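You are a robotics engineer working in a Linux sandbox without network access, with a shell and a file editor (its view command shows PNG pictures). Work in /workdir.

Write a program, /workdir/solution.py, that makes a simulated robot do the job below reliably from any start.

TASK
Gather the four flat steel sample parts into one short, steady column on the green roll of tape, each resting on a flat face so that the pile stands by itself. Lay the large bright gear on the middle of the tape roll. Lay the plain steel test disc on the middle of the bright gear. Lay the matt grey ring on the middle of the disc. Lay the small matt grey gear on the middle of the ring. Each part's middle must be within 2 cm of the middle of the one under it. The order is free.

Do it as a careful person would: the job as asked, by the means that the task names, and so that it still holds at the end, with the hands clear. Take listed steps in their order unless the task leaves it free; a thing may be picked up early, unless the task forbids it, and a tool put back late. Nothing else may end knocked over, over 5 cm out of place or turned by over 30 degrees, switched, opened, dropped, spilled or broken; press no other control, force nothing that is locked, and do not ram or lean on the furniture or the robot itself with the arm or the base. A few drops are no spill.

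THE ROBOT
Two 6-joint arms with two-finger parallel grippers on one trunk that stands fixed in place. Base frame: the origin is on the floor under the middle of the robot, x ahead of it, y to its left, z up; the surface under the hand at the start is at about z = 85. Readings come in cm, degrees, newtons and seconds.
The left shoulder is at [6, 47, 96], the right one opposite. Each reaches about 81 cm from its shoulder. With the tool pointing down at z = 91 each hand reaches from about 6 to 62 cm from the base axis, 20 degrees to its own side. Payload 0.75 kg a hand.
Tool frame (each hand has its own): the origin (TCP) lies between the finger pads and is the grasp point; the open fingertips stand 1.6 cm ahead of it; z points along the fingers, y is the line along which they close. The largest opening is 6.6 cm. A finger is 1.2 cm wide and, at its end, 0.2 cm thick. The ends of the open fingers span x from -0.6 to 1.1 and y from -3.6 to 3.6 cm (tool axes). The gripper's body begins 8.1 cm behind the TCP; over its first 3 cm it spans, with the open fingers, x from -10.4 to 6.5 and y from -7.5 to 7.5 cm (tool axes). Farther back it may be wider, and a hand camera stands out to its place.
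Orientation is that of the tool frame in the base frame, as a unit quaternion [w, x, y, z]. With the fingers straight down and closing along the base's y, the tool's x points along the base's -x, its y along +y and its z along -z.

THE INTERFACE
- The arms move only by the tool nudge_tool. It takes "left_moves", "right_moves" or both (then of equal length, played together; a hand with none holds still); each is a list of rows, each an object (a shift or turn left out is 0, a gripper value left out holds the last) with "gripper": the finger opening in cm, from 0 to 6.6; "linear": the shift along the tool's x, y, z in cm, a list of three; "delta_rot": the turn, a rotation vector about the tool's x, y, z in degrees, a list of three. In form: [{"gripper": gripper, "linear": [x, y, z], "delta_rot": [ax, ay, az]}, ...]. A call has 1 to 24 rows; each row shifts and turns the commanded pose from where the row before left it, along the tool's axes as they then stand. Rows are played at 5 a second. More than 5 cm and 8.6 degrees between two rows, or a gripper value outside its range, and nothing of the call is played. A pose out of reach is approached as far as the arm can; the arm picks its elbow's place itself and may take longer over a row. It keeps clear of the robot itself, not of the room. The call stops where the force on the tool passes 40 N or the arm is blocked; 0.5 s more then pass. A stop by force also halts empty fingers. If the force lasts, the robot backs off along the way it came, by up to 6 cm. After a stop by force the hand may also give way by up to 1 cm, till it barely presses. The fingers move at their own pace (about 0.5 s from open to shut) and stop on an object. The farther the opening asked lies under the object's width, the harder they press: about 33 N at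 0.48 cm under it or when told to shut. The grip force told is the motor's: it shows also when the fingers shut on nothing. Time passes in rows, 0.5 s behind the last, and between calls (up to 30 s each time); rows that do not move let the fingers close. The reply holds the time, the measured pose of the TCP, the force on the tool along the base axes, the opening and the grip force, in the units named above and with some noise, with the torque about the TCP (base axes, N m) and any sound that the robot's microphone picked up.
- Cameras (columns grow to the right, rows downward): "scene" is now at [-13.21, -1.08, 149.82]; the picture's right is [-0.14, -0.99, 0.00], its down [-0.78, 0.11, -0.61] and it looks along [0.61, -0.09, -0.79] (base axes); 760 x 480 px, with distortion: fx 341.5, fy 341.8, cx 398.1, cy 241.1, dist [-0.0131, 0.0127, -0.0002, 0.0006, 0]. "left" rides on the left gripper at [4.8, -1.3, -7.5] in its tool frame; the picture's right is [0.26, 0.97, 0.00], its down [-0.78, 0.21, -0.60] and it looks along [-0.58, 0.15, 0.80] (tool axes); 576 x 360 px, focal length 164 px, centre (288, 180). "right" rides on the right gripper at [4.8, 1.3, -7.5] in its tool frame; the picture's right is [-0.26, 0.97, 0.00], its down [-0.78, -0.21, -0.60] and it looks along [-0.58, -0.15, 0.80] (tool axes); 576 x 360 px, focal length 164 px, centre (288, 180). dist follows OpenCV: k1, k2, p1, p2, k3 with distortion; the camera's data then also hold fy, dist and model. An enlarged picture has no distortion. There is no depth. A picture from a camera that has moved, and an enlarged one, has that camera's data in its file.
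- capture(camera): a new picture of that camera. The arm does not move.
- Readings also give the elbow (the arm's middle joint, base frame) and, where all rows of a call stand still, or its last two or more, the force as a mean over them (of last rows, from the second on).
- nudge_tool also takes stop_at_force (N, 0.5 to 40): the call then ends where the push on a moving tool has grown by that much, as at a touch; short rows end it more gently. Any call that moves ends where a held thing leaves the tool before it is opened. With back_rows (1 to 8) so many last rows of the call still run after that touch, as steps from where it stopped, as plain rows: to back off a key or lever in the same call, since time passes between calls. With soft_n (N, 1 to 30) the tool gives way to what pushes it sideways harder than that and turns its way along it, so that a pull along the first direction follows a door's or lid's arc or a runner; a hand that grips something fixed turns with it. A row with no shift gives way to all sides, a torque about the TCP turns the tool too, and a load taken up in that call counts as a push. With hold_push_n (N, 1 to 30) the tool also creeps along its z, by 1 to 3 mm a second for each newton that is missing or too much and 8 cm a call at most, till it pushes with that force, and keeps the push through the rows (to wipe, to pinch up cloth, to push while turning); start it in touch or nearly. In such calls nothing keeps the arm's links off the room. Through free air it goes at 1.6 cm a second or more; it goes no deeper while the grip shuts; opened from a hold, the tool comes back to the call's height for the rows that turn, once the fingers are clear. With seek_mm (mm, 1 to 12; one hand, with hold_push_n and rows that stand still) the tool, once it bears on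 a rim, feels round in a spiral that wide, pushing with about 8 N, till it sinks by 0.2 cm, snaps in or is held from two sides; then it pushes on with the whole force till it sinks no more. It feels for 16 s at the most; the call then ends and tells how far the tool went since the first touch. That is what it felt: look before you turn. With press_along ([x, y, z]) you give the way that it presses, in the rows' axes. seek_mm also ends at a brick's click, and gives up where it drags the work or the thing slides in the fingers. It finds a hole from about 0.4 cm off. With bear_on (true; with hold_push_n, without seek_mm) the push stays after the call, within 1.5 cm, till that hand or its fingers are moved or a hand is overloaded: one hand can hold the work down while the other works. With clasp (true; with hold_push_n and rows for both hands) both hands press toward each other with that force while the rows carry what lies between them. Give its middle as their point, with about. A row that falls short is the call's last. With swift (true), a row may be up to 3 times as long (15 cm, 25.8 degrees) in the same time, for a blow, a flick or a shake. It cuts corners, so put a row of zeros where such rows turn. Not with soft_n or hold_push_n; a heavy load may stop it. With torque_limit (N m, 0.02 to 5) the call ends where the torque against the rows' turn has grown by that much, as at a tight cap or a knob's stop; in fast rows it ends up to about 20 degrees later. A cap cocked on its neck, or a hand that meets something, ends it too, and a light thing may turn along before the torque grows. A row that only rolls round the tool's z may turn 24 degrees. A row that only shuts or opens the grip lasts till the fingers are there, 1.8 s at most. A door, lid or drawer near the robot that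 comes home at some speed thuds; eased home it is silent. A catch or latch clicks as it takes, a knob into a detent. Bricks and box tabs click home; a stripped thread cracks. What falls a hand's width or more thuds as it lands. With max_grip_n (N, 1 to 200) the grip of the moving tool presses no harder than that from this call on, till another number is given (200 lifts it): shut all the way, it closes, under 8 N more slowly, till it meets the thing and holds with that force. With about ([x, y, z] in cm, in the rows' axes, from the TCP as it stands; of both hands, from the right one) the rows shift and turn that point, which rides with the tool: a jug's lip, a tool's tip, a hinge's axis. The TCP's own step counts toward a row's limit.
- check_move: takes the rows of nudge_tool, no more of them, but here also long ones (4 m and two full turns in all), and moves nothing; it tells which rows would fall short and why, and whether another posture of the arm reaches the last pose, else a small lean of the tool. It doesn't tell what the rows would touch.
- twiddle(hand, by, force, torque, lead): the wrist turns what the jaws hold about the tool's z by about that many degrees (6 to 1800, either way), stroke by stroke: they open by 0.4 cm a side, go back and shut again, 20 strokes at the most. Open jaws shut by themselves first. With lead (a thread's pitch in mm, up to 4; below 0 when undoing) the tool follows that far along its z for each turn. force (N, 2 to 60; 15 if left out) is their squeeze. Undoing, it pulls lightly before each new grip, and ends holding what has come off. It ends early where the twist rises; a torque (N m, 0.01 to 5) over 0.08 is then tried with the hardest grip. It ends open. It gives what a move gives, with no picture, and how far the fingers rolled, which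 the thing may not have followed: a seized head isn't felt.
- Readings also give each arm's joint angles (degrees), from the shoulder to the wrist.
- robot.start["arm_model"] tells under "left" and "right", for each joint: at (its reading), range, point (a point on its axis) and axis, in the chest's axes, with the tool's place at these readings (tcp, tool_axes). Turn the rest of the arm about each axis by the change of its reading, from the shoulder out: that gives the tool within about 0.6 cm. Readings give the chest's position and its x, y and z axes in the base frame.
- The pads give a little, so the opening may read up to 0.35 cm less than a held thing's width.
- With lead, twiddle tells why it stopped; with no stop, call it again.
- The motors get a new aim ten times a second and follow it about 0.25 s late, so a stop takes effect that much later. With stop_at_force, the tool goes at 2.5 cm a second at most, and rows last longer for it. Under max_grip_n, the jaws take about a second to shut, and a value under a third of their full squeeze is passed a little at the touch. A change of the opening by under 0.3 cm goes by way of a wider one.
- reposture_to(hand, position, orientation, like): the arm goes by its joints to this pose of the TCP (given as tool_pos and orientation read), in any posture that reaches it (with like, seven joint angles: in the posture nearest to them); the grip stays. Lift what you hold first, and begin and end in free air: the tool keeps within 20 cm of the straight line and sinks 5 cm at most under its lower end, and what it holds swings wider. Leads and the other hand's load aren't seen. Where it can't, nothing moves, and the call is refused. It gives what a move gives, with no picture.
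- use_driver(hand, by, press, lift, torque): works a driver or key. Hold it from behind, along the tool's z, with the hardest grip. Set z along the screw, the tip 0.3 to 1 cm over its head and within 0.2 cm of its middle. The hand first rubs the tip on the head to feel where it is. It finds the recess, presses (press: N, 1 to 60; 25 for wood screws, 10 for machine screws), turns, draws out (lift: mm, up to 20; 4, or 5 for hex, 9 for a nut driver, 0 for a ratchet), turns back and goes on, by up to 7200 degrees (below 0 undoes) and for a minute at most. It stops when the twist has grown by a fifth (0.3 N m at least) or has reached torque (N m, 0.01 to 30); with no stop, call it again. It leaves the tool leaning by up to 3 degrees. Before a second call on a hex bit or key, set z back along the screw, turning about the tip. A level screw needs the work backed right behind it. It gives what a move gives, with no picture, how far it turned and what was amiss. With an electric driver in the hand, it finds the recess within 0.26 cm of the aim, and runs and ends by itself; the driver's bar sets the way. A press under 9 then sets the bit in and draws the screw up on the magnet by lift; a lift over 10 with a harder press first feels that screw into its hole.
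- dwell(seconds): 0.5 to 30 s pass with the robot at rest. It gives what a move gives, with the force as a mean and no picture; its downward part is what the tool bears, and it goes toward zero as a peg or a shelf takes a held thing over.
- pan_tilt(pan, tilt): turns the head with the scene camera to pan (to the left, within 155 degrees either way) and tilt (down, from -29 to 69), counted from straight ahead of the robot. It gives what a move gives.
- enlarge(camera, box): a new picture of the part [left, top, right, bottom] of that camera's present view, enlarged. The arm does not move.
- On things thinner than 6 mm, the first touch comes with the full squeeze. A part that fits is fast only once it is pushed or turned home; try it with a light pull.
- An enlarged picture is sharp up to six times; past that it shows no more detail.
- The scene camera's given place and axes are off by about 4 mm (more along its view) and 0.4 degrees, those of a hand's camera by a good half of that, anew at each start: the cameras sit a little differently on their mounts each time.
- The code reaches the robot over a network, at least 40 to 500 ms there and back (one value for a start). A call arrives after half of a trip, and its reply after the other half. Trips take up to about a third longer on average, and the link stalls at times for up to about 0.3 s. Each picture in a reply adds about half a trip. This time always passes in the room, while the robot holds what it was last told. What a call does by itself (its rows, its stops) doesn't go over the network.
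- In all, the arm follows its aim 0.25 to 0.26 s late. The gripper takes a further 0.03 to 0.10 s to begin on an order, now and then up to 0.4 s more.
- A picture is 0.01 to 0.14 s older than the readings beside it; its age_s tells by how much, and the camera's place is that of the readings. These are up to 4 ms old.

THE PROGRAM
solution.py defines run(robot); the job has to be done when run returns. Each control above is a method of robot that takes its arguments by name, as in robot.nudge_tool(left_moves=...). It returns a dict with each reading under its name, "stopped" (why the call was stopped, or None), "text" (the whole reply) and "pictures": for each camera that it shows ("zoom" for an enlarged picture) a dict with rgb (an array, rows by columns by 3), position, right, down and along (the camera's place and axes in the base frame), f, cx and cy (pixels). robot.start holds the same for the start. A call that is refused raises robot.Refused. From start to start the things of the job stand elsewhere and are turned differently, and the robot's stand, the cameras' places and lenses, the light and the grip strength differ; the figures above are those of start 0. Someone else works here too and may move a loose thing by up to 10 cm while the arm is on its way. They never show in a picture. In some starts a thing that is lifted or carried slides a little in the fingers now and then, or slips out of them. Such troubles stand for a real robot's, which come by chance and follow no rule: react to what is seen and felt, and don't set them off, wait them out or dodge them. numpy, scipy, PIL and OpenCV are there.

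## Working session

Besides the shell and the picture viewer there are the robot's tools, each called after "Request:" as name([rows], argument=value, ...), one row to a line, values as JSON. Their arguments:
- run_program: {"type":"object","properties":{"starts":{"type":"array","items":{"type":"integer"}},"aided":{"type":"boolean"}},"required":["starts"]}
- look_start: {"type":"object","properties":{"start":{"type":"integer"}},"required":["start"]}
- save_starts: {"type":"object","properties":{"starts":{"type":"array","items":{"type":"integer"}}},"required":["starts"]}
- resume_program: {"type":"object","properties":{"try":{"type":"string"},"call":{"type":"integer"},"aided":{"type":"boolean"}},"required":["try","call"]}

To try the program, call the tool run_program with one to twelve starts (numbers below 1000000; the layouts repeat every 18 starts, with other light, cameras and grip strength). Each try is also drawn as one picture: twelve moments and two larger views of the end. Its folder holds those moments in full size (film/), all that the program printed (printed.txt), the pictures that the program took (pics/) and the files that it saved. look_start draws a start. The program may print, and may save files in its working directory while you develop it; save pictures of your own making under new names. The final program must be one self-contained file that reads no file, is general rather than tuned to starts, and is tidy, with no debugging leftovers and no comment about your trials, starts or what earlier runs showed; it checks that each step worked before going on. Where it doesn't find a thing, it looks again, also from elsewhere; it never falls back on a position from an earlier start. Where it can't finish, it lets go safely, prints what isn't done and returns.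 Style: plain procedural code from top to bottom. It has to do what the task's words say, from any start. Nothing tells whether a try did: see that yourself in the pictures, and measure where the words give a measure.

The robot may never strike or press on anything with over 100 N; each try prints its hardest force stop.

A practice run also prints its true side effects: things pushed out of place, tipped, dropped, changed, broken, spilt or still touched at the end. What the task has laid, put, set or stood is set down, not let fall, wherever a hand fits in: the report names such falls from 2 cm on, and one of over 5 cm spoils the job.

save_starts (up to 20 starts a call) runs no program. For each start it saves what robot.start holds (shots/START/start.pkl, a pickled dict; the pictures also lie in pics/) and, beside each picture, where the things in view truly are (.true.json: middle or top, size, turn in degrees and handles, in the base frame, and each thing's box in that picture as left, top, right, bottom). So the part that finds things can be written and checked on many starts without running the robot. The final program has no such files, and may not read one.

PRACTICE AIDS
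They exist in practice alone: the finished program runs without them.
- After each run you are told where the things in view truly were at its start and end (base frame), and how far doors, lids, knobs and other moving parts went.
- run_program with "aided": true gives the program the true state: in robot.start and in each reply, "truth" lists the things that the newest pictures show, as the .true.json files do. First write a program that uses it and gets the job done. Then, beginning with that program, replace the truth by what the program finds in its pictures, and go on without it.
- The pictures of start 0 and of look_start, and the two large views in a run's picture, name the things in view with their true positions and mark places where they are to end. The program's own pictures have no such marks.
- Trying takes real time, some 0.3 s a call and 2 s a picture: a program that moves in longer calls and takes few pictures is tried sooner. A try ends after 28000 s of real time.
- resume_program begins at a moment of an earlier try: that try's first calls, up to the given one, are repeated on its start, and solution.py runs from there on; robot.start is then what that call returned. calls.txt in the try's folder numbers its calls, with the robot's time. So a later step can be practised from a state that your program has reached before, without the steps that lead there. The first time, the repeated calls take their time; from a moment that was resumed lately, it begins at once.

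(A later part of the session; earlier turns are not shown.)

Request:
run_program(starts=[212,213,214,215,216,217,70707,81818,92929,123456,345678,777777])

```text
start 212: the program ran to its end; ended at 186 s after 119 calls; force stops 0; side effects: none; picture: runs/037_start212/film.png
truly, at the start (base frame, cm): bright gear middle [42.7, -10.2, 85.5], turned 38.0 degrees; insulating tape middle [45.0, -1.0, 85.9], turned -90.0 degrees; test disc middle [27.5, -15.8, 85.2], turned 163.0 degrees; matt ring middle [44.3, 16.9, 85.6], turned 162.0 degrees; matt gear middle [42.0, 6.6, 85.5], turned 58.0 degrees; nut middle [55.0, -11.0, 85.4], turned -90.0 degrees; finished parts tray middle [56.3, 16.0, 86.1], turned -90.0 degrees; test disc tray middle [58.5, -36.0, 85.9], turned -90.0 degrees
truly, at the end (base frame, cm): bright gear middle [45.1, -0.9, 87.4], turned 40.0 degrees; insulating tape middle [45.0, -1.0, 85.9], turned -90.0 degrees; test disc middle [45.2, -0.9, 88.1], turned 155.0 degrees; matt ring middle [45.0, -1.0, 89.0], turned 151.0 degrees; matt gear middle [45.0, -1.2, 90.1], turned 64.0 degrees; raw parts tray middle [56.5, 45.0, 86.1], turned -90.0 degrees; test disc tray middle [58.5, -36.0, 85.9], turned -90.0 degrees; reject tray middle [58.0, -60.0, 86.5], turned -90.0 degrees; nail brush middle [55.0, 67.0, 86.7], turned -10.0 degrees; finished parts tray middle [56.3, 16.0, 86.1], turned -90.0 degrees; rubber stamp middle [58.0, -75.0, 88.9], turned -82.0 degrees; zero count button middle [78.4, -43.5, 92.5], slid to -0.0 (shut 0.0, open 0.4); cell lamp switch middle [78.2, -50.5, 92.7], turned to 90.0 degrees (shut 0.0, open 90.0); nut middle [55.0, -11.0, 85.4], turned -90.0 degrees; stop button middle [78.4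, -36.5, 92.5], slid to -0.0 (shut 0.0, open 0.4); reset button middle [78.4, -57.5, 92.5], slid to -0.0 (shut 0.0, open 0.4)
truly, parts that move: zero count button slides from 0 (shut) to 4 (open) mm: -0 at the start, -0 to -0 on the way, -0 at the end; cell lamp switch turns from 0 (shut) to 90 (open) degrees: 90 at the start, 90 to 90 on the way, 90 at the end; stop button slides from 0 (shut) to 4 (open) mm: -0 at the start, -0 to -0 on the way, -0 at the end; start button slides from 0 (shut) to 4 (open) mm: -0 at the start, -0 to -0 on the way, -0 at the end; reset button slides from 0 (shut) to 4 (open) mm: -0 at the start, -0 to -0 on the way, -0 at the end; pressure knob turns from 0 (shut) to 320 (open) degrees: 240 at the start, 240 to 240 on the way, 240 at the end; top tool cabinet drawer slides from 0 (shut) to 375 (open) mm: 0 at the start, 0 to 0 on the way, 0 at the end
The column stands on the tape.

start 213: the program ran to its end; ended at 202 s after 117 calls; force stops 0; side effects: none; picture: runs/037_start213/film.png
truly, at the start (base frame, cm): bright gear middle [41.4, -28.9, 85.5], turned 132.0 degrees; insulating tape middle [45.0, -6.0, 85.9], turned -90.0 degrees; test disc middle [32.7, -14.7, 85.2], turned -3.0 degrees; matt ring middle [30.6, 8.6, 85.6], turned -50.0 degrees; matt gear middle [29.6, -3.2, 85.5], turned 88.0 degrees; finished parts tray middle [56.3, 11.0, 86.1], turned -90.0 degrees; nut middle [55.0, -16.0, 85.4], turned -90.0 degrees; raw parts tray middle [56.5, 40.0, 86.1], turned -90.0 degrees
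truly, at the end (base frame, cm): bright gear middle [45.1, -5.8, 87.4], turned 151.0 degrees; insulating tape middle [45.0, -6.0, 85.9], turned -90.0 degrees; test disc middle [45.2, -5.7, 88.1], turned -7.0 degrees; matt ring middle [45.1, -5.9, 89.0], turned -62.0 degrees; matt gear middle [45.2, -5.8, 90.1], turned 73.0 degrees; raw parts tray middle [56.5, 40.0, 86.1], turned -90.0 degrees; test disc tray middle [58.5, -41.0, 85.9], turned -90.0 degrees; nail brush middle [55.0, 62.0, 86.7], turned -10.0 degrees; reject tray middle [58.0, -65.0, 86.5], turned -90.0 degrees; nut middle [55.0, -16.0, 85.4], turned -90.0 degrees; stop button middle [78.3, -41.5, 92.5], slid to -0.0 (shut 0.0, open 0.4); zero count button middle [78.3, -48.5, 92.5], slid to -0.0 (shut 0.0, open 0.4); finished parts tray middle [56.3, 11.0, 86.1], turned -90.0 degrees; start button middle [78.3, -34.5, 92.5], slid to -0.0 (shut 0.0, open 0.4); cell lamp switch middle [78.2, -55.5, 92.7], turned to 90.0 degrees (shut 0.0, open 90.0); rubber stamp middle [58.0, -80.0, 88.9], turned -82.0 degrees
truly, parts that move: zero count button slides from 0 (shut) to 4 (open) mm: -0 at the start, -0 to -0 on the way, -0 at the end; start button slides from 0 (shut) to 4 (open) mm: -0 at the start, -0 to -0 on the way, -0 at the end; cell lamp switch turns from 0 (shut) to 90 (open) degrees: 90 at the start, 90 to 90 on the way, 90 at the end; reset button slides from 0 (shut) to 4 (open) mm: -0 at the start, -0 to -0 on the way, -0 at the end; stop button slides from 0 (shut) to 4 (open) mm: -0 at the start, -0 to -0 on the way, -0 at the end; main switch turns from 0 (shut) to 90 (open) degrees: 90 at the start, 90 to 90 on the way, 90 at the end; time dial turns from 0 (shut) to 135 (open) degrees: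 45 at the start, 45 to 45 on the way, 45 at the end
The column stands on the tape.

start 214: the program ran to its end; ended at 256 s after 148 calls; force stops 0; side effects: none; picture: runs/037_start214/film.png
truly, at the start (base frame, cm): bright gear middle [52.7, -8.0, 85.5], turned 94.0 degrees; insulating tape middle [50.0, -1.0, 85.9], turned -90.0 degrees; test disc middle [49.3, -16.0, 85.2], turned -102.0 degrees; matt ring middle [49.1, 12.3, 85.6], turned -71.0 degrees; matt gear middle [36.5, 6.4, 85.5], turned -112.0 degrees; finished parts tray middle [61.3, 16.0, 86.1], turned -90.0 degrees; rubber stamp middle [63.0, -75.0, 88.9], turned -82.0 degrees; nut middle [60.0, -11.0, 85.4], turned -90.0 degrees; reject tray middle [63.0, -60.0, 86.5], turned -90.0 degrees; job card pad middle [62.0, -86.0, 85.4], turned -93.0 degrees
truly, at the end (base frame, cm): bright gear middle [49.7, -0.9, 87.4], turned 72.0 degrees; insulating tape middle [50.0, -1.0, 85.9], turned -90.0 degrees; test disc middle [49.7, -0.8, 88.1], turned -92.0 degrees; matt ring middle [49.8, -0.8, 89.0], turned -80.0 degrees; matt gear middle [50.0, -0.9, 90.1], turned -120.0 degrees; raw parts tray middle [61.5, 45.0, 86.1], turned -90.0 degrees; test disc tray middle [63.5, -36.0, 85.9], turned -90.0 degrees; reject tray middle [63.0, -60.0, 86.5], turned -90.0 degrees; nail brush middle [60.0, 67.0, 86.7], turned -10.0 degrees; finished parts tray middle [61.3, 16.0, 86.1], turned -90.0 degrees; rubber stamp middle [63.0, -75.0, 88.9], turned -82.0 degrees; nut middle [60.0, -11.0, 85.4], turned -90.0 degrees; zero count button middle [83.4, -43.5, 92.5], slid to -0.0 (shut 0.0, open 0.4); top tool cabinet drawer middle [46.3, -68.0, 63.8], slid to 0.0 (shut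 0.0, open 37.5); cell lamp switch middle [83.2, -50.5, 92.7], turned to 90.0 degrees (shut 0.0, open 90.0); stop button middle [83.4, -36.5, 92.5], slid to -0.0 (shut 0.0, open 0.4)
truly, parts that move: top tool cabinet drawer slides from 0 (shut) to 375 (open) mm: 0 at the start, 0 to 0 on the way, 0 at the end; zero count button slides from 0 (shut) to 4 (open) mm: -0 at the start, -0 to -0 on the way, -0 at the end; cell lamp switch turns from 0 (shut) to 90 (open) degrees: 90 at the start, 90 to 90 on the way, 90 at the end; stop button slides from 0 (shut) to 4 (open) mm: -0 at the start, -0 to -0 on the way, -0 at the end; start button slides from 0 (shut) to 4 (open) mm: -0 at the start, -0 to -0 on the way, -0 at the end; main switch turns from 0 (shut) to 90 (open) degrees: 90 at the start, 90 to 90 on the way, 90 at the end; time dial turns from 0 (shut) to 135 (open) degrees: 45 at the start, 45 to 45 on the way, 45 at the end
The column stands on the tape.

start 215: the program ran to its end; ended at 211 s after 131 calls; force stops 0; side effects: none; picture: runs/037_start215/film.png
truly, at the start (base frame, cm): bright gear middle [50.5, -29.2, 85.5], turned 47.0 degrees; insulating tape middle [50.0, -6.0, 85.9], turned -90.0 degrees; test disc middle [34.0, -14.6, 85.2], turned 70.0 degrees; matt ring middle [45.2, 17.5, 85.6], turned 153.0 degrees; matt gear middle [32.3, 7.7, 85.5], turned 25.0 degrees; nut middle [60.0, -16.0, 85.4], turned -90.0 degrees; finished parts tray middle [61.3, 11.0, 86.1], turned -90.0 degrees
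truly, at the end (base frame, cm): bright gear middle [50.1, -6.0, 87.4], turned 68.0 degrees; insulating tape middle [50.0, -6.0, 85.9], turned -90.0 degrees; test disc middle [50.0, -6.0, 88.1], turned 65.0 degrees; matt ring middle [49.8, -6.0, 89.0], turned 140.0 degrees; matt gear middle [50.2, -5.9, 90.1], turned 11.0 degrees; raw parts tray middle [61.5, 40.0, 86.1], turned -90.0 degrees; test disc tray middle [63.5, -41.0, 85.9], turned -90.0 degrees; nail brush middle [60.0, 62.0, 86.7], turned -10.0 degrees; reject tray middle [63.0, -65.0, 86.5], turned -90.0 degrees; nut middle [60.0, -16.0, 85.4], turned -90.0 degrees; pressure knob middle [60.5, 80.0, 99.3], turned to 240.0 degrees (shut 0.0, open 320.0); finished parts tray middle [61.3, 11.0, 86.1], turned -90.0 degrees; stop button middle [83.3, -41.5, 92.5], slid to -0.0 (shut 0.0, open 0.4); zero count button middle [83.3, -48.5, 92.5], slid to -0.0 (shut 0.0, open 0.4); rubber stamp middle [63.0, -80.0, 88.9], turned -82.0 degrees; start button middle [83.3, -34.5, 92.5], slid to -0.0 (shut 0.0, open 0.4)
truly, parts that move: pressure knob turns from 0 (shut) to 320 (open) degrees: 240 at the start, 240 to 240 on the way, 240 at the end; stop button slides from 0 (shut) to 4 (open) mm: -0 at the start, -0 to -0 on the way, -0 at the end; zero count button slides from 0 (shut) to 4 (open) mm: -0 at the start, -0 to -0 on the way, -0 at the end; start button slides from 0 (shut) to 4 (open) mm: -0 at the start, -0 to -0 on the way, -0 at the end; main switch turns from 0 (shut) to 90 (open) degrees: 90 at the start, 90 to 90 on the way, 90 at the end; time dial turns from 0 (shut) to 135 (open) degrees: 45 at the start, 45 to 45 on the way, 45 at the end; cell lamp switch turns from 0 (shut) to 90 (open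) degrees: 90 at the start, 90 to 90 on the way, 90 at the end
The column stands on the tape.

start 216: the program ran to its end; ended at 281 s after 170 calls; force stops 0; side effects: none; picture: runs/037_start216/film.png
truly, at the start (base frame, cm): bright gear middle [48.7, -24.6, 85.5], turned 124.0 degrees; insulating tape middle [45.0, -6.0, 85.9], turned -90.0 degrees; test disc middle [37.4, -10.8, 85.2], turned -55.0 degrees; matt ring middle [30.7, 22.4, 85.6], turned -148.0 degrees; matt gear middle [32.0, 14.8, 85.5], turned 25.0 degrees; finished parts tray middle [56.3, 11.0, 86.1], turned -90.0 degrees; nut middle [55.0, -16.0, 85.4], turned -90.0 degrees; raw parts tray middle [56.5, 40.0, 86.1], turned -90.0 degrees; test disc tray middle [58.5, -41.0, 85.9], turned -90.0 degrees
truly, at the end (base frame, cm): bright gear middle [45.1, -6.0, 87.4], turned 142.0 degrees; insulating tape middle [45.0, -6.0, 85.9], turned -90.0 degrees; test disc middle [45.1, -6.0, 88.1], turned -77.0 degrees; matt ring middle [45.1, -6.0, 89.0], turned 174.0 degrees; matt gear middle [45.3, -6.0, 90.1], turned 25.0 degrees; raw parts tray middle [56.5, 40.0, 86.1], turned -90.0 degrees; test disc tray middle [58.5, -41.0, 85.9], turned -90.0 degrees; nail brush middle [55.0, 62.0, 86.7], turned -10.0 degrees; reject tray middle [58.0, -65.0, 86.5], turned -90.0 degrees; nut middle [55.0, -16.0, 85.4], turned -90.0 degrees; pressure knob middle [55.5, 80.0, 99.3], turned to 240.0 degrees (shut 0.0, open 320.0); stop button middle [78.4, -41.5, 92.5], slid to -0.0 (shut 0.0, open 0.4); zero count button middle [78.4, -48.5, 92.5], slid to -0.0 (shut 0.0, open 0.4); finished parts tray middle [56.3, 11.0, 86.1], turned -90.0 degrees; start button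 middle [78.4, -34.5, 92.5], slid to -0.0 (shut 0.0, open 0.4); cell lamp switch middle [78.2, -55.5, 92.7], turned to 90.0 degrees (shut 0.0, open 90.0)
truly, parts that move: pressure knob turns from 0 (shut) to 320 (open) degrees: 240 at the start, 240 to 240 on the way, 240 at the end; stop button slides from 0 (shut) to 4 (open) mm: -0 at the start, -0 to -0 on the way, -0 at the end; zero count button slides from 0 (shut) to 4 (open) mm: -0 at the start, -0 to -0 on the way, -0 at the end; start button slides from 0 (shut) to 4 (open) mm: -0 at the start, -0 to -0 on the way, -0 at the end; cell lamp switch turns from 0 (shut) to 90 (open) degrees: 90 at the start, 90 to 90 on the way, 90 at the end; main switch turns from 0 (shut) to 90 (open) degrees: 90 at the start, 90 to 90 on the way, 90 at the end; time dial turns from 0 (shut) to 135 (open) degrees: 45 at the start, 45 to 45 on the way, 45 at the end; reset button slides from 0 (shut) to 4 (open) mm: -0 at the start, -0 to -0 on the way, -0 at the end
The column stands on the tape.

start 217: the program ran to its end; ended at 276 s after 154 calls; force stops 0; side effects: none; picture: runs/037_start217/film.png
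truly, at the start (base frame, cm): bright gear middle [42.9, -25.2, 85.5], turned -27.0 degrees; insulating tape middle [45.0, -1.0, 85.9], turned -90.0 degrees; test disc middle [44.9, -11.0, 85.2], turned -111.0 degrees; matt ring middle [43.2, 19.7, 85.6], turned 90.0 degrees; matt gear middle [31.0, 5.1, 85.5], turned -118.0 degrees; nut middle [55.0, -11.0, 85.4], turned -90.0 degrees; finished parts tray middle [56.3, 16.0, 86.1], turned -90.0 degrees; test disc tray middle [58.5, -36.0, 85.9], turned -90.0 degrees
truly, at the end (base frame, cm): bright gear middle [45.2, -1.0, 87.4], turned -6.0 degrees; insulating tape middle [45.0, -1.0, 85.9], turned -90.0 degrees; test disc middle [45.1, -1.0, 88.1], turned -148.0 degrees; matt ring middle [45.0, -1.1, 89.0], turned 72.0 degrees; matt gear middle [45.1, -1.0, 90.1], turned -131.0 degrees; raw parts tray middle [56.5, 45.0, 86.1], turned -90.0 degrees; test disc tray middle [58.5, -36.0, 85.9], turned -90.0 degrees; reject tray middle [58.0, -60.0, 86.5], turned -90.0 degrees; nail brush middle [55.0, 67.0, 86.7], turned -10.0 degrees; finished parts tray middle [56.3, 16.0, 86.1], turned -90.0 degrees; rubber stamp middle [58.0, -75.0, 88.9], turned -82.0 degrees; zero count button middle [78.4, -43.5, 92.5], slid to -0.0 (shut 0.0, open 0.4); cell lamp switch middle [78.2, -50.5, 92.7], turned to 90.0 degrees (shut 0.0, open 90.0); nut middle [55.0, -11.0, 85.4], turned -90.0 degrees; stop button middle [78.4, -36.5, 92.5], slid to -0.0 (shut 0.0, open 0.4); reset button middle [78.4, -57.5, 92.5], slid to -0.0 (shut 0.0, open 0.4)
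truly, parts that move: zero count button slides from 0 (shut) to 4 (open) mm: -0 at the start, -0 to -0 on the way, -0 at the end; stop button slides from 0 (shut) to 4 (open) mm: -0 at the start, -0 to -0 on the way, -0 at the end; start button slides from 0 (shut) to 4 (open) mm: -0 at the start, -0 to -0 on the way, -0 at the end; top tool cabinet drawer slides from 0 (shut) to 375 (open) mm: 0 at the start, 0 to 0 on the way, 0 at the end; cell lamp switch turns from 0 (shut) to 90 (open) degrees: 90 at the start, 90 to 90 on the way, 90 at the end; reset button slides from 0 (shut) to 4 (open) mm: -0 at the start, -0 to -0 on the way, -0 at the end; main switch turns from 0 (shut) to 90 (open) degrees: 90 at the start, 90 to 90 on the way, 90 at the end; time dial turns from 0 (shut) to 135 (open) degrees: 45 at the start, 45 to 45 on the way, 45 at the end
The column stands on the tape.

start 70707: the program ran to its end; ended at 176 s after 128 calls; force stops 0; side effects: none; picture: runs/037_start70707/film.png
truly, at the start (base frame, cm): bright gear middle [39.9, -22.2, 85.5], turned 10.0 degrees; insulating tape middle [50.0, -1.0, 85.9], turned -90.0 degrees; test disc middle [44.5, -15.2, 85.2], turned 52.0 degrees; matt ring middle [36.4, 19.2, 85.6], turned 146.0 degrees; matt gear middle [42.1, 4.5, 85.5], turned 83.0 degrees; nut middle [60.0, -11.0, 85.4], turned -90.0 degrees; finished parts tray middle [61.3, 16.0, 86.1], turned -90.0 degrees; test disc tray middle [63.5, -36.0, 85.9], turned -90.0 degrees
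truly, at the end (base frame, cm): bright gear middle [49.9, -0.9, 87.4], turned 28.0 degrees; insulating tape middle [50.0, -1.0, 85.9], turned -90.0 degrees; test disc middle [49.8, -1.1, 88.1], turned 60.0 degrees; matt ring middle [49.9, -0.9, 89.0], turned 152.0 degrees; matt gear middle [50.0, -1.0, 90.1], turned 84.0 degrees; raw parts tray middle [61.5, 45.0, 86.1], turned -90.0 degrees; test disc tray middle [63.5, -36.0, 85.9], turned -90.0 degrees; reject tray middle [63.0, -60.0, 86.5], turned -90.0 degrees; nail brush middle [60.0, 67.0, 86.7], turned -10.0 degrees; finished parts tray middle [61.3, 16.0, 86.1], turned -90.0 degrees; rubber stamp middle [63.0, -75.0, 88.9], turned -82.0 degrees; nut middle [60.0, -11.0, 85.4], turned -90.0 degrees; zero count button middle [83.4, -43.5, 92.5], slid to -0.0 (shut 0.0, open 0.4); cell lamp switch middle [83.2, -50.5, 92.7], turned to 90.0 degrees (shut 0.0, open 90.0); stop button middle [83.4, -36.5, 92.5], slid to -0.0 (shut 0.0, open 0.4)
truly, parts that move: zero count button slides from 0 (shut) to 4 (open) mm: -0 at the start, -0 to -0 on the way, -0 at the end; stop button slides from 0 (shut) to 4 (open) mm: -0 at the start, -0 to -0 on the way, -0 at the end; cell lamp switch turns from 0 (shut) to 90 (open) degrees: 90 at the start, 90 to 90 on the way, 90 at the end; start button slides from 0 (shut) to 4 (open) mm: -0 at the start, -0 to -0 on the way, -0 at the end
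The column stands on the tape.

start 81818: the program ran to its end; ended at 285 s after 161 calls; force stops 0; side effects: none; picture: runs/037_start81818/film.png
truly, at the start (base frame, cm): bright gear middle [36.8, -30.2, 85.5], turned 179.0 degrees; insulating tape middle [45.0, -1.0, 85.9], turned -90.0 degrees; test disc middle [34.7, -2.7, 85.2], turned 3.0 degrees; matt ring middle [28.9, 6.0, 85.6], turned -93.0 degrees; matt gear middle [31.5, 16.1, 85.5], turned -179.0 degrees; nut middle [55.0, -11.0, 85.4], turned -90.0 degrees; finished parts tray middle [56.3, 16.0, 86.1], turned -90.0 degrees; test disc tray middle [58.5, -36.0, 85.9], turned -90.0 degrees; raw parts tray middle [56.5, 45.0, 86.1], turned -90.0 degrees; start button middle [78.3, -29.5, 92.5], slid to -0.0 (shut 0.0, open 0.4)
truly, at the end (base frame, cm): bright gear middle [45.3, -1.0, 87.4], turned 177.0 degrees; insulating tape middle [45.0, -1.0, 85.9], turned -90.0 degrees; test disc middle [45.2, -1.2, 88.1], turned -2.0 degrees; matt ring middle [45.2, -1.4, 89.0], turned -109.0 degrees; matt gear middle [45.2, -1.2, 90.1], turned 179.0 degrees; raw parts tray middle [56.5, 45.0, 86.1], turned -90.0 degrees; test disc tray middle [58.5, -36.0, 85.9], turned -90.0 degrees; reject tray middle [58.0, -60.0, 86.5], turned -90.0 degrees; nail brush middle [55.0, 67.0, 86.7], turned -10.0 degrees; finished parts tray middle [56.3, 16.0, 86.1], turned -90.0 degrees; rubber stamp middle [58.0, -75.0, 88.9], turned -82.0 degrees; zero count button middle [78.3, -43.5, 92.5], slid to -0.0 (shut 0.0, open 0.4); nut middle [55.0, -11.0, 85.4], turned -90.0 degrees; cell lamp switch middle [78.2, -50.5, 92.7], turned to 90.0 degrees (shut 0.0, open 90.0); stop button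 middle [78.3, -36.5, 92.5], slid to -0.0 (shut 0.0, open 0.4); reset button middle [78.3, -57.5, 92.5], slid to -0.0 (shut 0.0, open 0.4)
truly, parts that move: start button slides from 0 (shut) to 4 (open) mm: -0 at the start, -0 to -0 on the way, -0 at the end; pressure knob turns from 0 (shut) to 320 (open) degrees: 240 at the start, 240 to 240 on the way, 240 at the end; zero count button slides from 0 (shut) to 4 (open) mm: -0 at the start, -0 to -0 on the way, -0 at the end; cell lamp switch turns from 0 (shut) to 90 (open) degrees: 90 at the start, 90 to 90 on the way, 90 at the end; stop button slides from 0 (shut) to 4 (open) mm: -0 at the start, -0 to -0 on the way, -0 at the end; reset button slides from 0 (shut) to 4 (open) mm: -0 at the start, -0 to -0 on the way, -0 at the end; top tool cabinet drawer slides from 0 (shut) to 375 (open) mm: 0 at the start, 0 to 0 on the way, 0 at the end; amplitude dial turns from 0 (shut) to 90 (open) degrees: 90 at the start, 90 to 90 on the way, 90 at the end
The column stands on the tape.

start 92929: the program ran to its end; ended at 282 s after 160 calls; force stops 0; side effects: none; picture: runs/037_start92929/film.png
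truly, at the start (base frame, cm): bright gear middle [31.8, -17.1, 85.5], turned 149.0 degrees; insulating tape middle [45.0, -6.0, 85.9], turned -90.0 degrees; test disc middle [46.1, -20.0, 85.2], turned 23.0 degrees; matt ring middle [34.4, 10.3, 85.6], turned 66.0 degrees; matt gear middle [32.9, -1.1, 85.5], turned -85.0 degrees; finished parts tray middle [56.3, 11.0, 86.1], turned -90.0 degrees; nut middle [55.0, -16.0, 85.4], turned -90.0 degrees; test disc tray middle [58.5, -41.0, 85.9], turned -90.0 degrees; raw parts tray middle [56.5, 40.0, 86.1], turned -90.0 degrees
truly, at the end (base frame, cm): bright gear middle [45.0, -6.1, 87.4], turned 148.0 degrees; insulating tape middle [45.0, -6.0, 85.9], turned -90.0 degrees; test disc middle [45.1, -5.9, 88.1], turned 41.0 degrees; matt ring middle [45.1, -6.0, 89.0], turned 50.0 degrees; matt gear middle [45.1, -6.0, 90.1], turned -110.0 degrees; raw parts tray middle [56.5, 40.0, 86.1], turned -90.0 degrees; test disc tray middle [58.5, -41.0, 85.9], turned -90.0 degrees; nail brush middle [55.0, 62.0, 86.7], turned -10.0 degrees; reject tray middle [58.0, -65.0, 86.5], turned -90.0 degrees; nut middle [55.0, -16.0, 85.4], turned -90.0 degrees; pressure knob middle [55.5, 80.0, 99.3], turned to 240.0 degrees (shut 0.0, open 320.0); stop button middle [78.3, -41.5, 92.5], slid to -0.0 (shut 0.0, open 0.4); zero count button middle [78.3, -48.5, 92.5], slid to -0.0 (shut 0.0, open 0.4); finished parts tray middle [56.3, 11.0, 86.1], turned -90.0 degrees; start button middle [78.3, -34.5, 92.5], slid to -0.0 (shut 0.0, open 0.4); cell lamp switch middle [78.2, -55.5, 92.7], turned to 90.0 degrees (shut 0.0, open 90.0)
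truly, parts that move: pressure knob turns from 0 (shut) to 320 (open) degrees: 240 at the start, 240 to 240 on the way, 240 at the end; stop button slides from 0 (shut) to 4 (open) mm: -0 at the start, -0 to -0 on the way, -0 at the end; zero count button slides from 0 (shut) to 4 (open) mm: -0 at the start, -0 to -0 on the way, -0 at the end; start button slides from 0 (shut) to 4 (open) mm: -0 at the start, -0 to -0 on the way, -0 at the end; cell lamp switch turns from 0 (shut) to 90 (open) degrees: 90 at the start, 90 to 90 on the way, 90 at the end; main switch turns from 0 (shut) to 90 (open) degrees: 90 at the start, 90 to 90 on the way, 90 at the end; time dial turns from 0 (shut) to 135 (open) degrees: 45 at the start, 45 to 45 on the way, 45 at the end
The column stands on the tape.

start 123456: the program ran to its end; ended at 169 s after 117 calls; force stops 0; side effects: none; picture: runs/037_start123456/film.png
truly, at the start (base frame, cm): bright gear middle [27.8, -5.2, 85.5], turned -57.0 degrees; insulating tape middle [45.0, -1.0, 85.9], turned -90.0 degrees; test disc middle [27.0, -16.8, 85.2], turned -147.0 degrees; matt ring middle [28.6, 23.5, 85.6], turned 45.0 degrees; matt gear middle [33.5, 5.1, 85.5], turned 13.0 degrees; nut middle [55.0, -11.0, 85.4], turned -90.0 degrees; finished parts tray middle [56.3, 16.0, 86.1], turned -90.0 degrees; test disc tray middle [58.5, -36.0, 85.9], turned -90.0 degrees
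truly, at the end (base frame, cm): bright gear middle [44.8, -0.9, 87.4], turned -62.0 degrees; insulating tape middle [45.0, -1.0, 85.9], turned -90.0 degrees; test disc middle [44.7, -0.9, 88.1], turned -152.0 degrees; matt ring middle [44.6, -0.9, 89.0], turned 40.0 degrees; matt gear middle [44.7, -0.8, 90.1], turned 1.0 degrees; raw parts tray middle [56.5, 45.0, 86.1], turned -90.0 degrees; test disc tray middle [58.5, -36.0, 85.9], turned -90.0 degrees; reject tray middle [58.0, -60.0, 86.5], turned -90.0 degrees; nail brush middle [55.0, 67.0, 86.7], turned -10.0 degrees; finished parts tray middle [56.3, 16.0, 86.1], turned -90.0 degrees; rubber stamp middle [58.0, -75.0, 88.9], turned -82.0 degrees; zero count button middle [78.4, -43.5, 92.5], slid to -0.0 (shut 0.0, open 0.4); nut middle [55.0, -11.0, 85.4], turned -90.0 degrees; cell lamp switch middle [78.2, -50.5, 92.7], turned to 90.0 degrees (shut 0.0, open 90.0); stop button middle [78.4, -36.5, 92.5], slid to -0.0 (shut 0.0, open 0.4); reset button middle [78.4, -57.5, 92.5], slid to -0.0 (shut 0.0, open 0.4)
truly, parts that move: zero count button slides from 0 (shut) to 4 (open) mm: -0 at the start, -0 to -0 on the way, -0 at the end; cell lamp switch turns from 0 (shut) to 90 (open) degrees: 90 at the start, 90 to 90 on the way, 90 at the end; stop button slides from 0 (shut) to 4 (open) mm: -0 at the start, -0 to -0 on the way, -0 at the end; reset button slides from 0 (shut) to 4 (open) mm: -0 at the start, -0 to -0 on the way, -0 at the end; start button slides from 0 (shut) to 4 (open) mm: -0 at the start, -0 to -0 on the way, -0 at the end; pressure knob turns from 0 (shut) to 320 (open) degrees: 240 at the start, 240 to 240 on the way, 240 at the end; top tool cabinet drawer slides from 0 (shut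) to 375 (open) mm: 0 at the start, 0 to 0 on the way, 0 at the end
The column stands on the tape.

start 345678: the program ran to its end; ended at 209 s after 153 calls; force stops 0; side effects: none; picture: runs/037_start345678/film.png
truly, at the start (base frame, cm): bright gear middle [40.6, -31.4, 85.5], turned -102.0 degrees; insulating tape middle [45.0, -6.0, 85.9], turned -90.0 degrees; test disc middle [35.2, -21.6, 85.2], turned -68.0 degrees; matt ring middle [46.1, 1.8, 85.6], turned 63.0 degrees; matt gear middle [34.6, -1.8, 85.5], turned 148.0 degrees; finished parts tray middle [56.3, 11.0, 86.1], turned -90.0 degrees; nut middle [55.0, -16.0, 85.4], turned -90.0 degrees; test disc tray middle [58.5, -41.0, 85.9], turned -90.0 degrees
truly, at the end (base frame, cm): bright gear middle [45.2, -6.0, 87.4], turned -73.0 degrees; insulating tape middle [45.0, -6.0, 85.9], turned -90.0 degrees; test disc middle [45.0, -6.2, 88.1], turned -83.0 degrees; matt ring middle [45.1, -6.2, 89.0], turned 64.0 degrees; matt gear middle [45.1, -6.1, 90.1], turned 138.0 degrees; raw parts tray middle [56.5, 40.0, 86.1], turned -90.0 degrees; test disc tray middle [58.5, -41.0, 85.9], turned -90.0 degrees; nail brush middle [55.0, 62.0, 86.7], turned -10.0 degrees; reject tray middle [58.0, -65.0, 86.5], turned -90.0 degrees; nut middle [55.0, -16.0, 85.4], turned -90.0 degrees; pressure knob middle [55.5, 80.0, 99.3], turned to 240.0 degrees (shut 0.0, open 320.0); stop button middle [78.3, -41.5, 92.5], slid to -0.0 (shut 0.0, open 0.4); zero count button middle [78.3, -48.5, 92.5], slid to -0.0 (shut 0.0, open 0.4); finished parts tray middle [56.3, 11.0, 86.1], turned -90.0 degrees; start button middle [78.3, -34.5, 92.5], slid to -0.0 (shut 0.0, open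 0.4); cell lamp switch middle [78.2, -55.5, 92.7], turned to 90.0 degrees (shut 0.0, open 90.0)
truly, parts that move: pressure knob turns from 0 (shut) to 320 (open) degrees: 240 at the start, 240 to 240 on the way, 240 at the end; stop button slides from 0 (shut) to 4 (open) mm: -0 at the start, -0 to -0 on the way, -0 at the end; zero count button slides from 0 (shut) to 4 (open) mm: -0 at the start, -0 to -0 on the way, -0 at the end; start button slides from 0 (shut) to 4 (open) mm: -0 at the start, -0 to -0 on the way, -0 at the end; cell lamp switch turns from 0 (shut) to 90 (open) degrees: 90 at the start, 90 to 90 on the way, 90 at the end; main switch turns from 0 (shut) to 90 (open) degrees: 90 at the start, 90 to 90 on the way, 90 at the end
The column stands on the tape.

start 777777: the program ran to its end; ended at 161 s after 113 calls; force stops 0; side effects: none; picture: runs/037_start777777/film.png
truly, at the start (base frame, cm): bright gear middle [41.4, -28.9, 85.5], turned 132.0 degrees; insulating tape middle [45.0, -6.0, 85.9], turned -90.0 degrees; test disc middle [32.7, -14.7, 85.2], turned -3.0 degrees; matt ring middle [30.6, 8.6, 85.6], turned -50.0 degrees; matt gear middle [29.6, -3.2, 85.5], turned 88.0 degrees; finished parts tray middle [56.3, 11.0, 86.1], turned -90.0 degrees; nut middle [55.0, -16.0, 85.4], turned -90.0 degrees; test disc tray middle [58.5, -41.0, 85.9], turned -90.0 degrees
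truly, at the end (base frame, cm): bright gear middle [45.0, -5.8, 87.4], turned 164.0 degrees; insulating tape middle [45.0, -6.0, 85.9], turned -90.0 degrees; test disc middle [45.1, -5.8, 88.1], turned -7.0 degrees; matt ring middle [44.9, -6.1, 89.0], turned -63.0 degrees; matt gear middle [44.9, -6.1, 90.1], turned 73.0 degrees; raw parts tray middle [56.5, 40.0, 86.1], turned -90.0 degrees; test disc tray middle [58.5, -41.0, 85.9], turned -90.0 degrees; nail brush middle [55.0, 62.0, 86.7], turned -10.0 degrees; reject tray middle [58.0, -65.0, 86.5], turned -90.0 degrees; nut middle [55.0, -16.0, 85.4], turned -90.0 degrees; pressure knob middle [55.5, 80.0, 99.3], turned to 240.0 degrees (shut 0.0, open 320.0); stop button middle [78.3, -41.5, 92.5], slid to -0.0 (shut 0.0, open 0.4); zero count button middle [78.3, -48.5, 92.5], slid to -0.0 (shut 0.0, open 0.4); finished parts tray middle [56.3, 11.0, 86.1], turned -90.0 degrees; start button middle [78.3, -34.5, 92.5], slid to -0.0 (shut 0.0, open 0.4); cell lamp switch middle [78.2, -55.5, 92.7], turned to 90.0 degrees (shut 0.0, open 90.0)
truly, parts that move: stop button slides from 0 (shut) to 4 (open) mm: -0 at the start, -0 to -0 on the way, -0 at the end; zero count button slides from 0 (shut) to 4 (open) mm: -0 at the start, -0 to -0 on the way, -0 at the end; start button slides from 0 (shut) to 4 (open) mm: -0 at the start, -0 to -0 on the way, -0 at the end; time dial turns from 0 (shut) to 135 (open) degrees: 45 at the start, 45 to 45 on the way, 45 at the end; cell lamp switch turns from 0 (shut) to 90 (open) degrees: 90 at the start, 90 to 90 on the way, 90 at the end; reset button slides from 0 (shut) to 4 (open) mm: -0 at the start, -0 to -0 on the way, -0 at the end; pressure knob turns from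 0 (shut) to 320 (open) degrees: 240 at the start, 240 to 240 on the way, 240 at the end; main switch turns from 0 (shut) to 90 (open) degrees: 90 at the start, 90 to 90 on the way, 90 at the end
The column stands on the tape.
```

```bash
cd /workdir/dev; cat cyc.py; python3 cyc.py 036; python3 cyc.py 037
```

```text
import sys,glob
for d in sorted(glob.glob('/workdir/runs/%s_start*'%sys.argv[1])):
    calls=[l.split() for l in open(d+'/calls.txt')]
    s=''.join({'nudge_tool':'n','enlarge':'e','pan_tilt':'|','capture':'c','dwell':'D'}.get(c[3],'?') for c in calls)
    print(d.split('/')[-1], ' '.join(x.replace('ceeee','').lstrip('e') or '.' for x in s.split('|')[1:]))
036_start200 nenenenennnenenenn nenenenenenennnenenenn nenenenennenenenenn nenenenenenennnenenenenn .
036_start201 nenenn nenenenennenenenenn nenenenenenennnenenenenn nenenenenenennnenenenn nenenenennenenenenn .
036_start202 nenenenennenenenenn nenenenenenennenenenenn nenenenennenenenenn nenenenenennenenenn .
036_start203 nenenenennenenenn nenenenenennenenenenn nenenn nenenenennnenenenn nenenenennenenenenn .
036_start204 nenenenennenenenenn nenenn nenenenenenennnenenenn nenenenenenennenenenn nenenenenennenenenn .
036_start205 nenenenenennenenenn nenenenenenennnenenenn nenenenenenennenenenenn nenenn nenenenennenenenn .
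036_start206 nenenenennnenenenenn nenenenennenenenenn nenenenennenenenenn nenenenennenenenenn .
036_start207 nenn nenenenennnenenenenn nenenenenenennnenenenenn nenenenenennenenenenn nenenenennenenenenn .
036_start208 nenenenennnn nenenenenenennenenenenn nenenenenenennnenenenenn nenenenennnenenenn nenenenenennenenenenn .
036_start209 nenenenenenennnenenenenn nenenenenenennnenenenn nenenenenenennnnn nenenenenenennnenenenenn nenenenennenenenenn .
036_start210 nenenenenennenenenenn nenenenennnn nenenenenenennnenenenenn nenenenennnenenenenenn nenenenennenenenenn .
036_start211 nenenenennenenenenn nenenenenenennnenenenn nenenenennenenenn nenenenennenenenenn .
037_start123456 nenenenennenenenenn nenenenennenenenenn nenenenennnenenenn nenenenenenennenenenenn .
037_start212 nenenenennenenenenn nenenenenenennnenenenn nenenenenennenenenenn nenenenennenenenenn .
037_start213 nenenenennenenenenn nenenenenenennnenenenenn nenenenennenenenn nenenenennenenenenn .
037_start214 nenenenenennnn nenenenenenennnenenenenn nenenenenenennnenenenenn nenenenenenennnenenenenn nenenenennenenenn .
037_start215 nenenenennenenenn nenenenenennenenenenn nenenenenennenenenenn nenenn nenenenenennenenenenn .
037_start216 nenenenennenenenenn nenenn nenenenennenenenenn nenenenenenennnnn nenenenennenenenn nenenenennnn nenenenenenennenenenn .
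037_start217 nenn nenenenennenenenenn nenenenenenennnnn nenenenenenenennnenenenn nenenenennenenenenn nenenenennenenenenn .
037_start345678 nenenenenennenenenenn nenenenenenennnnn nenenn nenenenenenennenenenn nenenenennenenenn nenenenennenenenenn .
037_start70707 nenenenenenennenenenn nenenenenenennnenenenn nenenenenenennnenenenenn nenenenenenennenenenenn .
037_start777777 nenenenennenenenenn nenenenennenenenenn nenenenennenenenn nenenenennenenenenn .
037_start81818 nenenenennnn nenenenennnn nenenenennnenenenenn nenenenenenennnenenenn nenenenenenennnenenenenn nenenenennenenenenn .
037_start92929 nenenenenennenenenn nenenenenenennnnn nenenenenenennnenenenenn nenenenennenenenn nenenenennnn nenenenennenenenenn .
```

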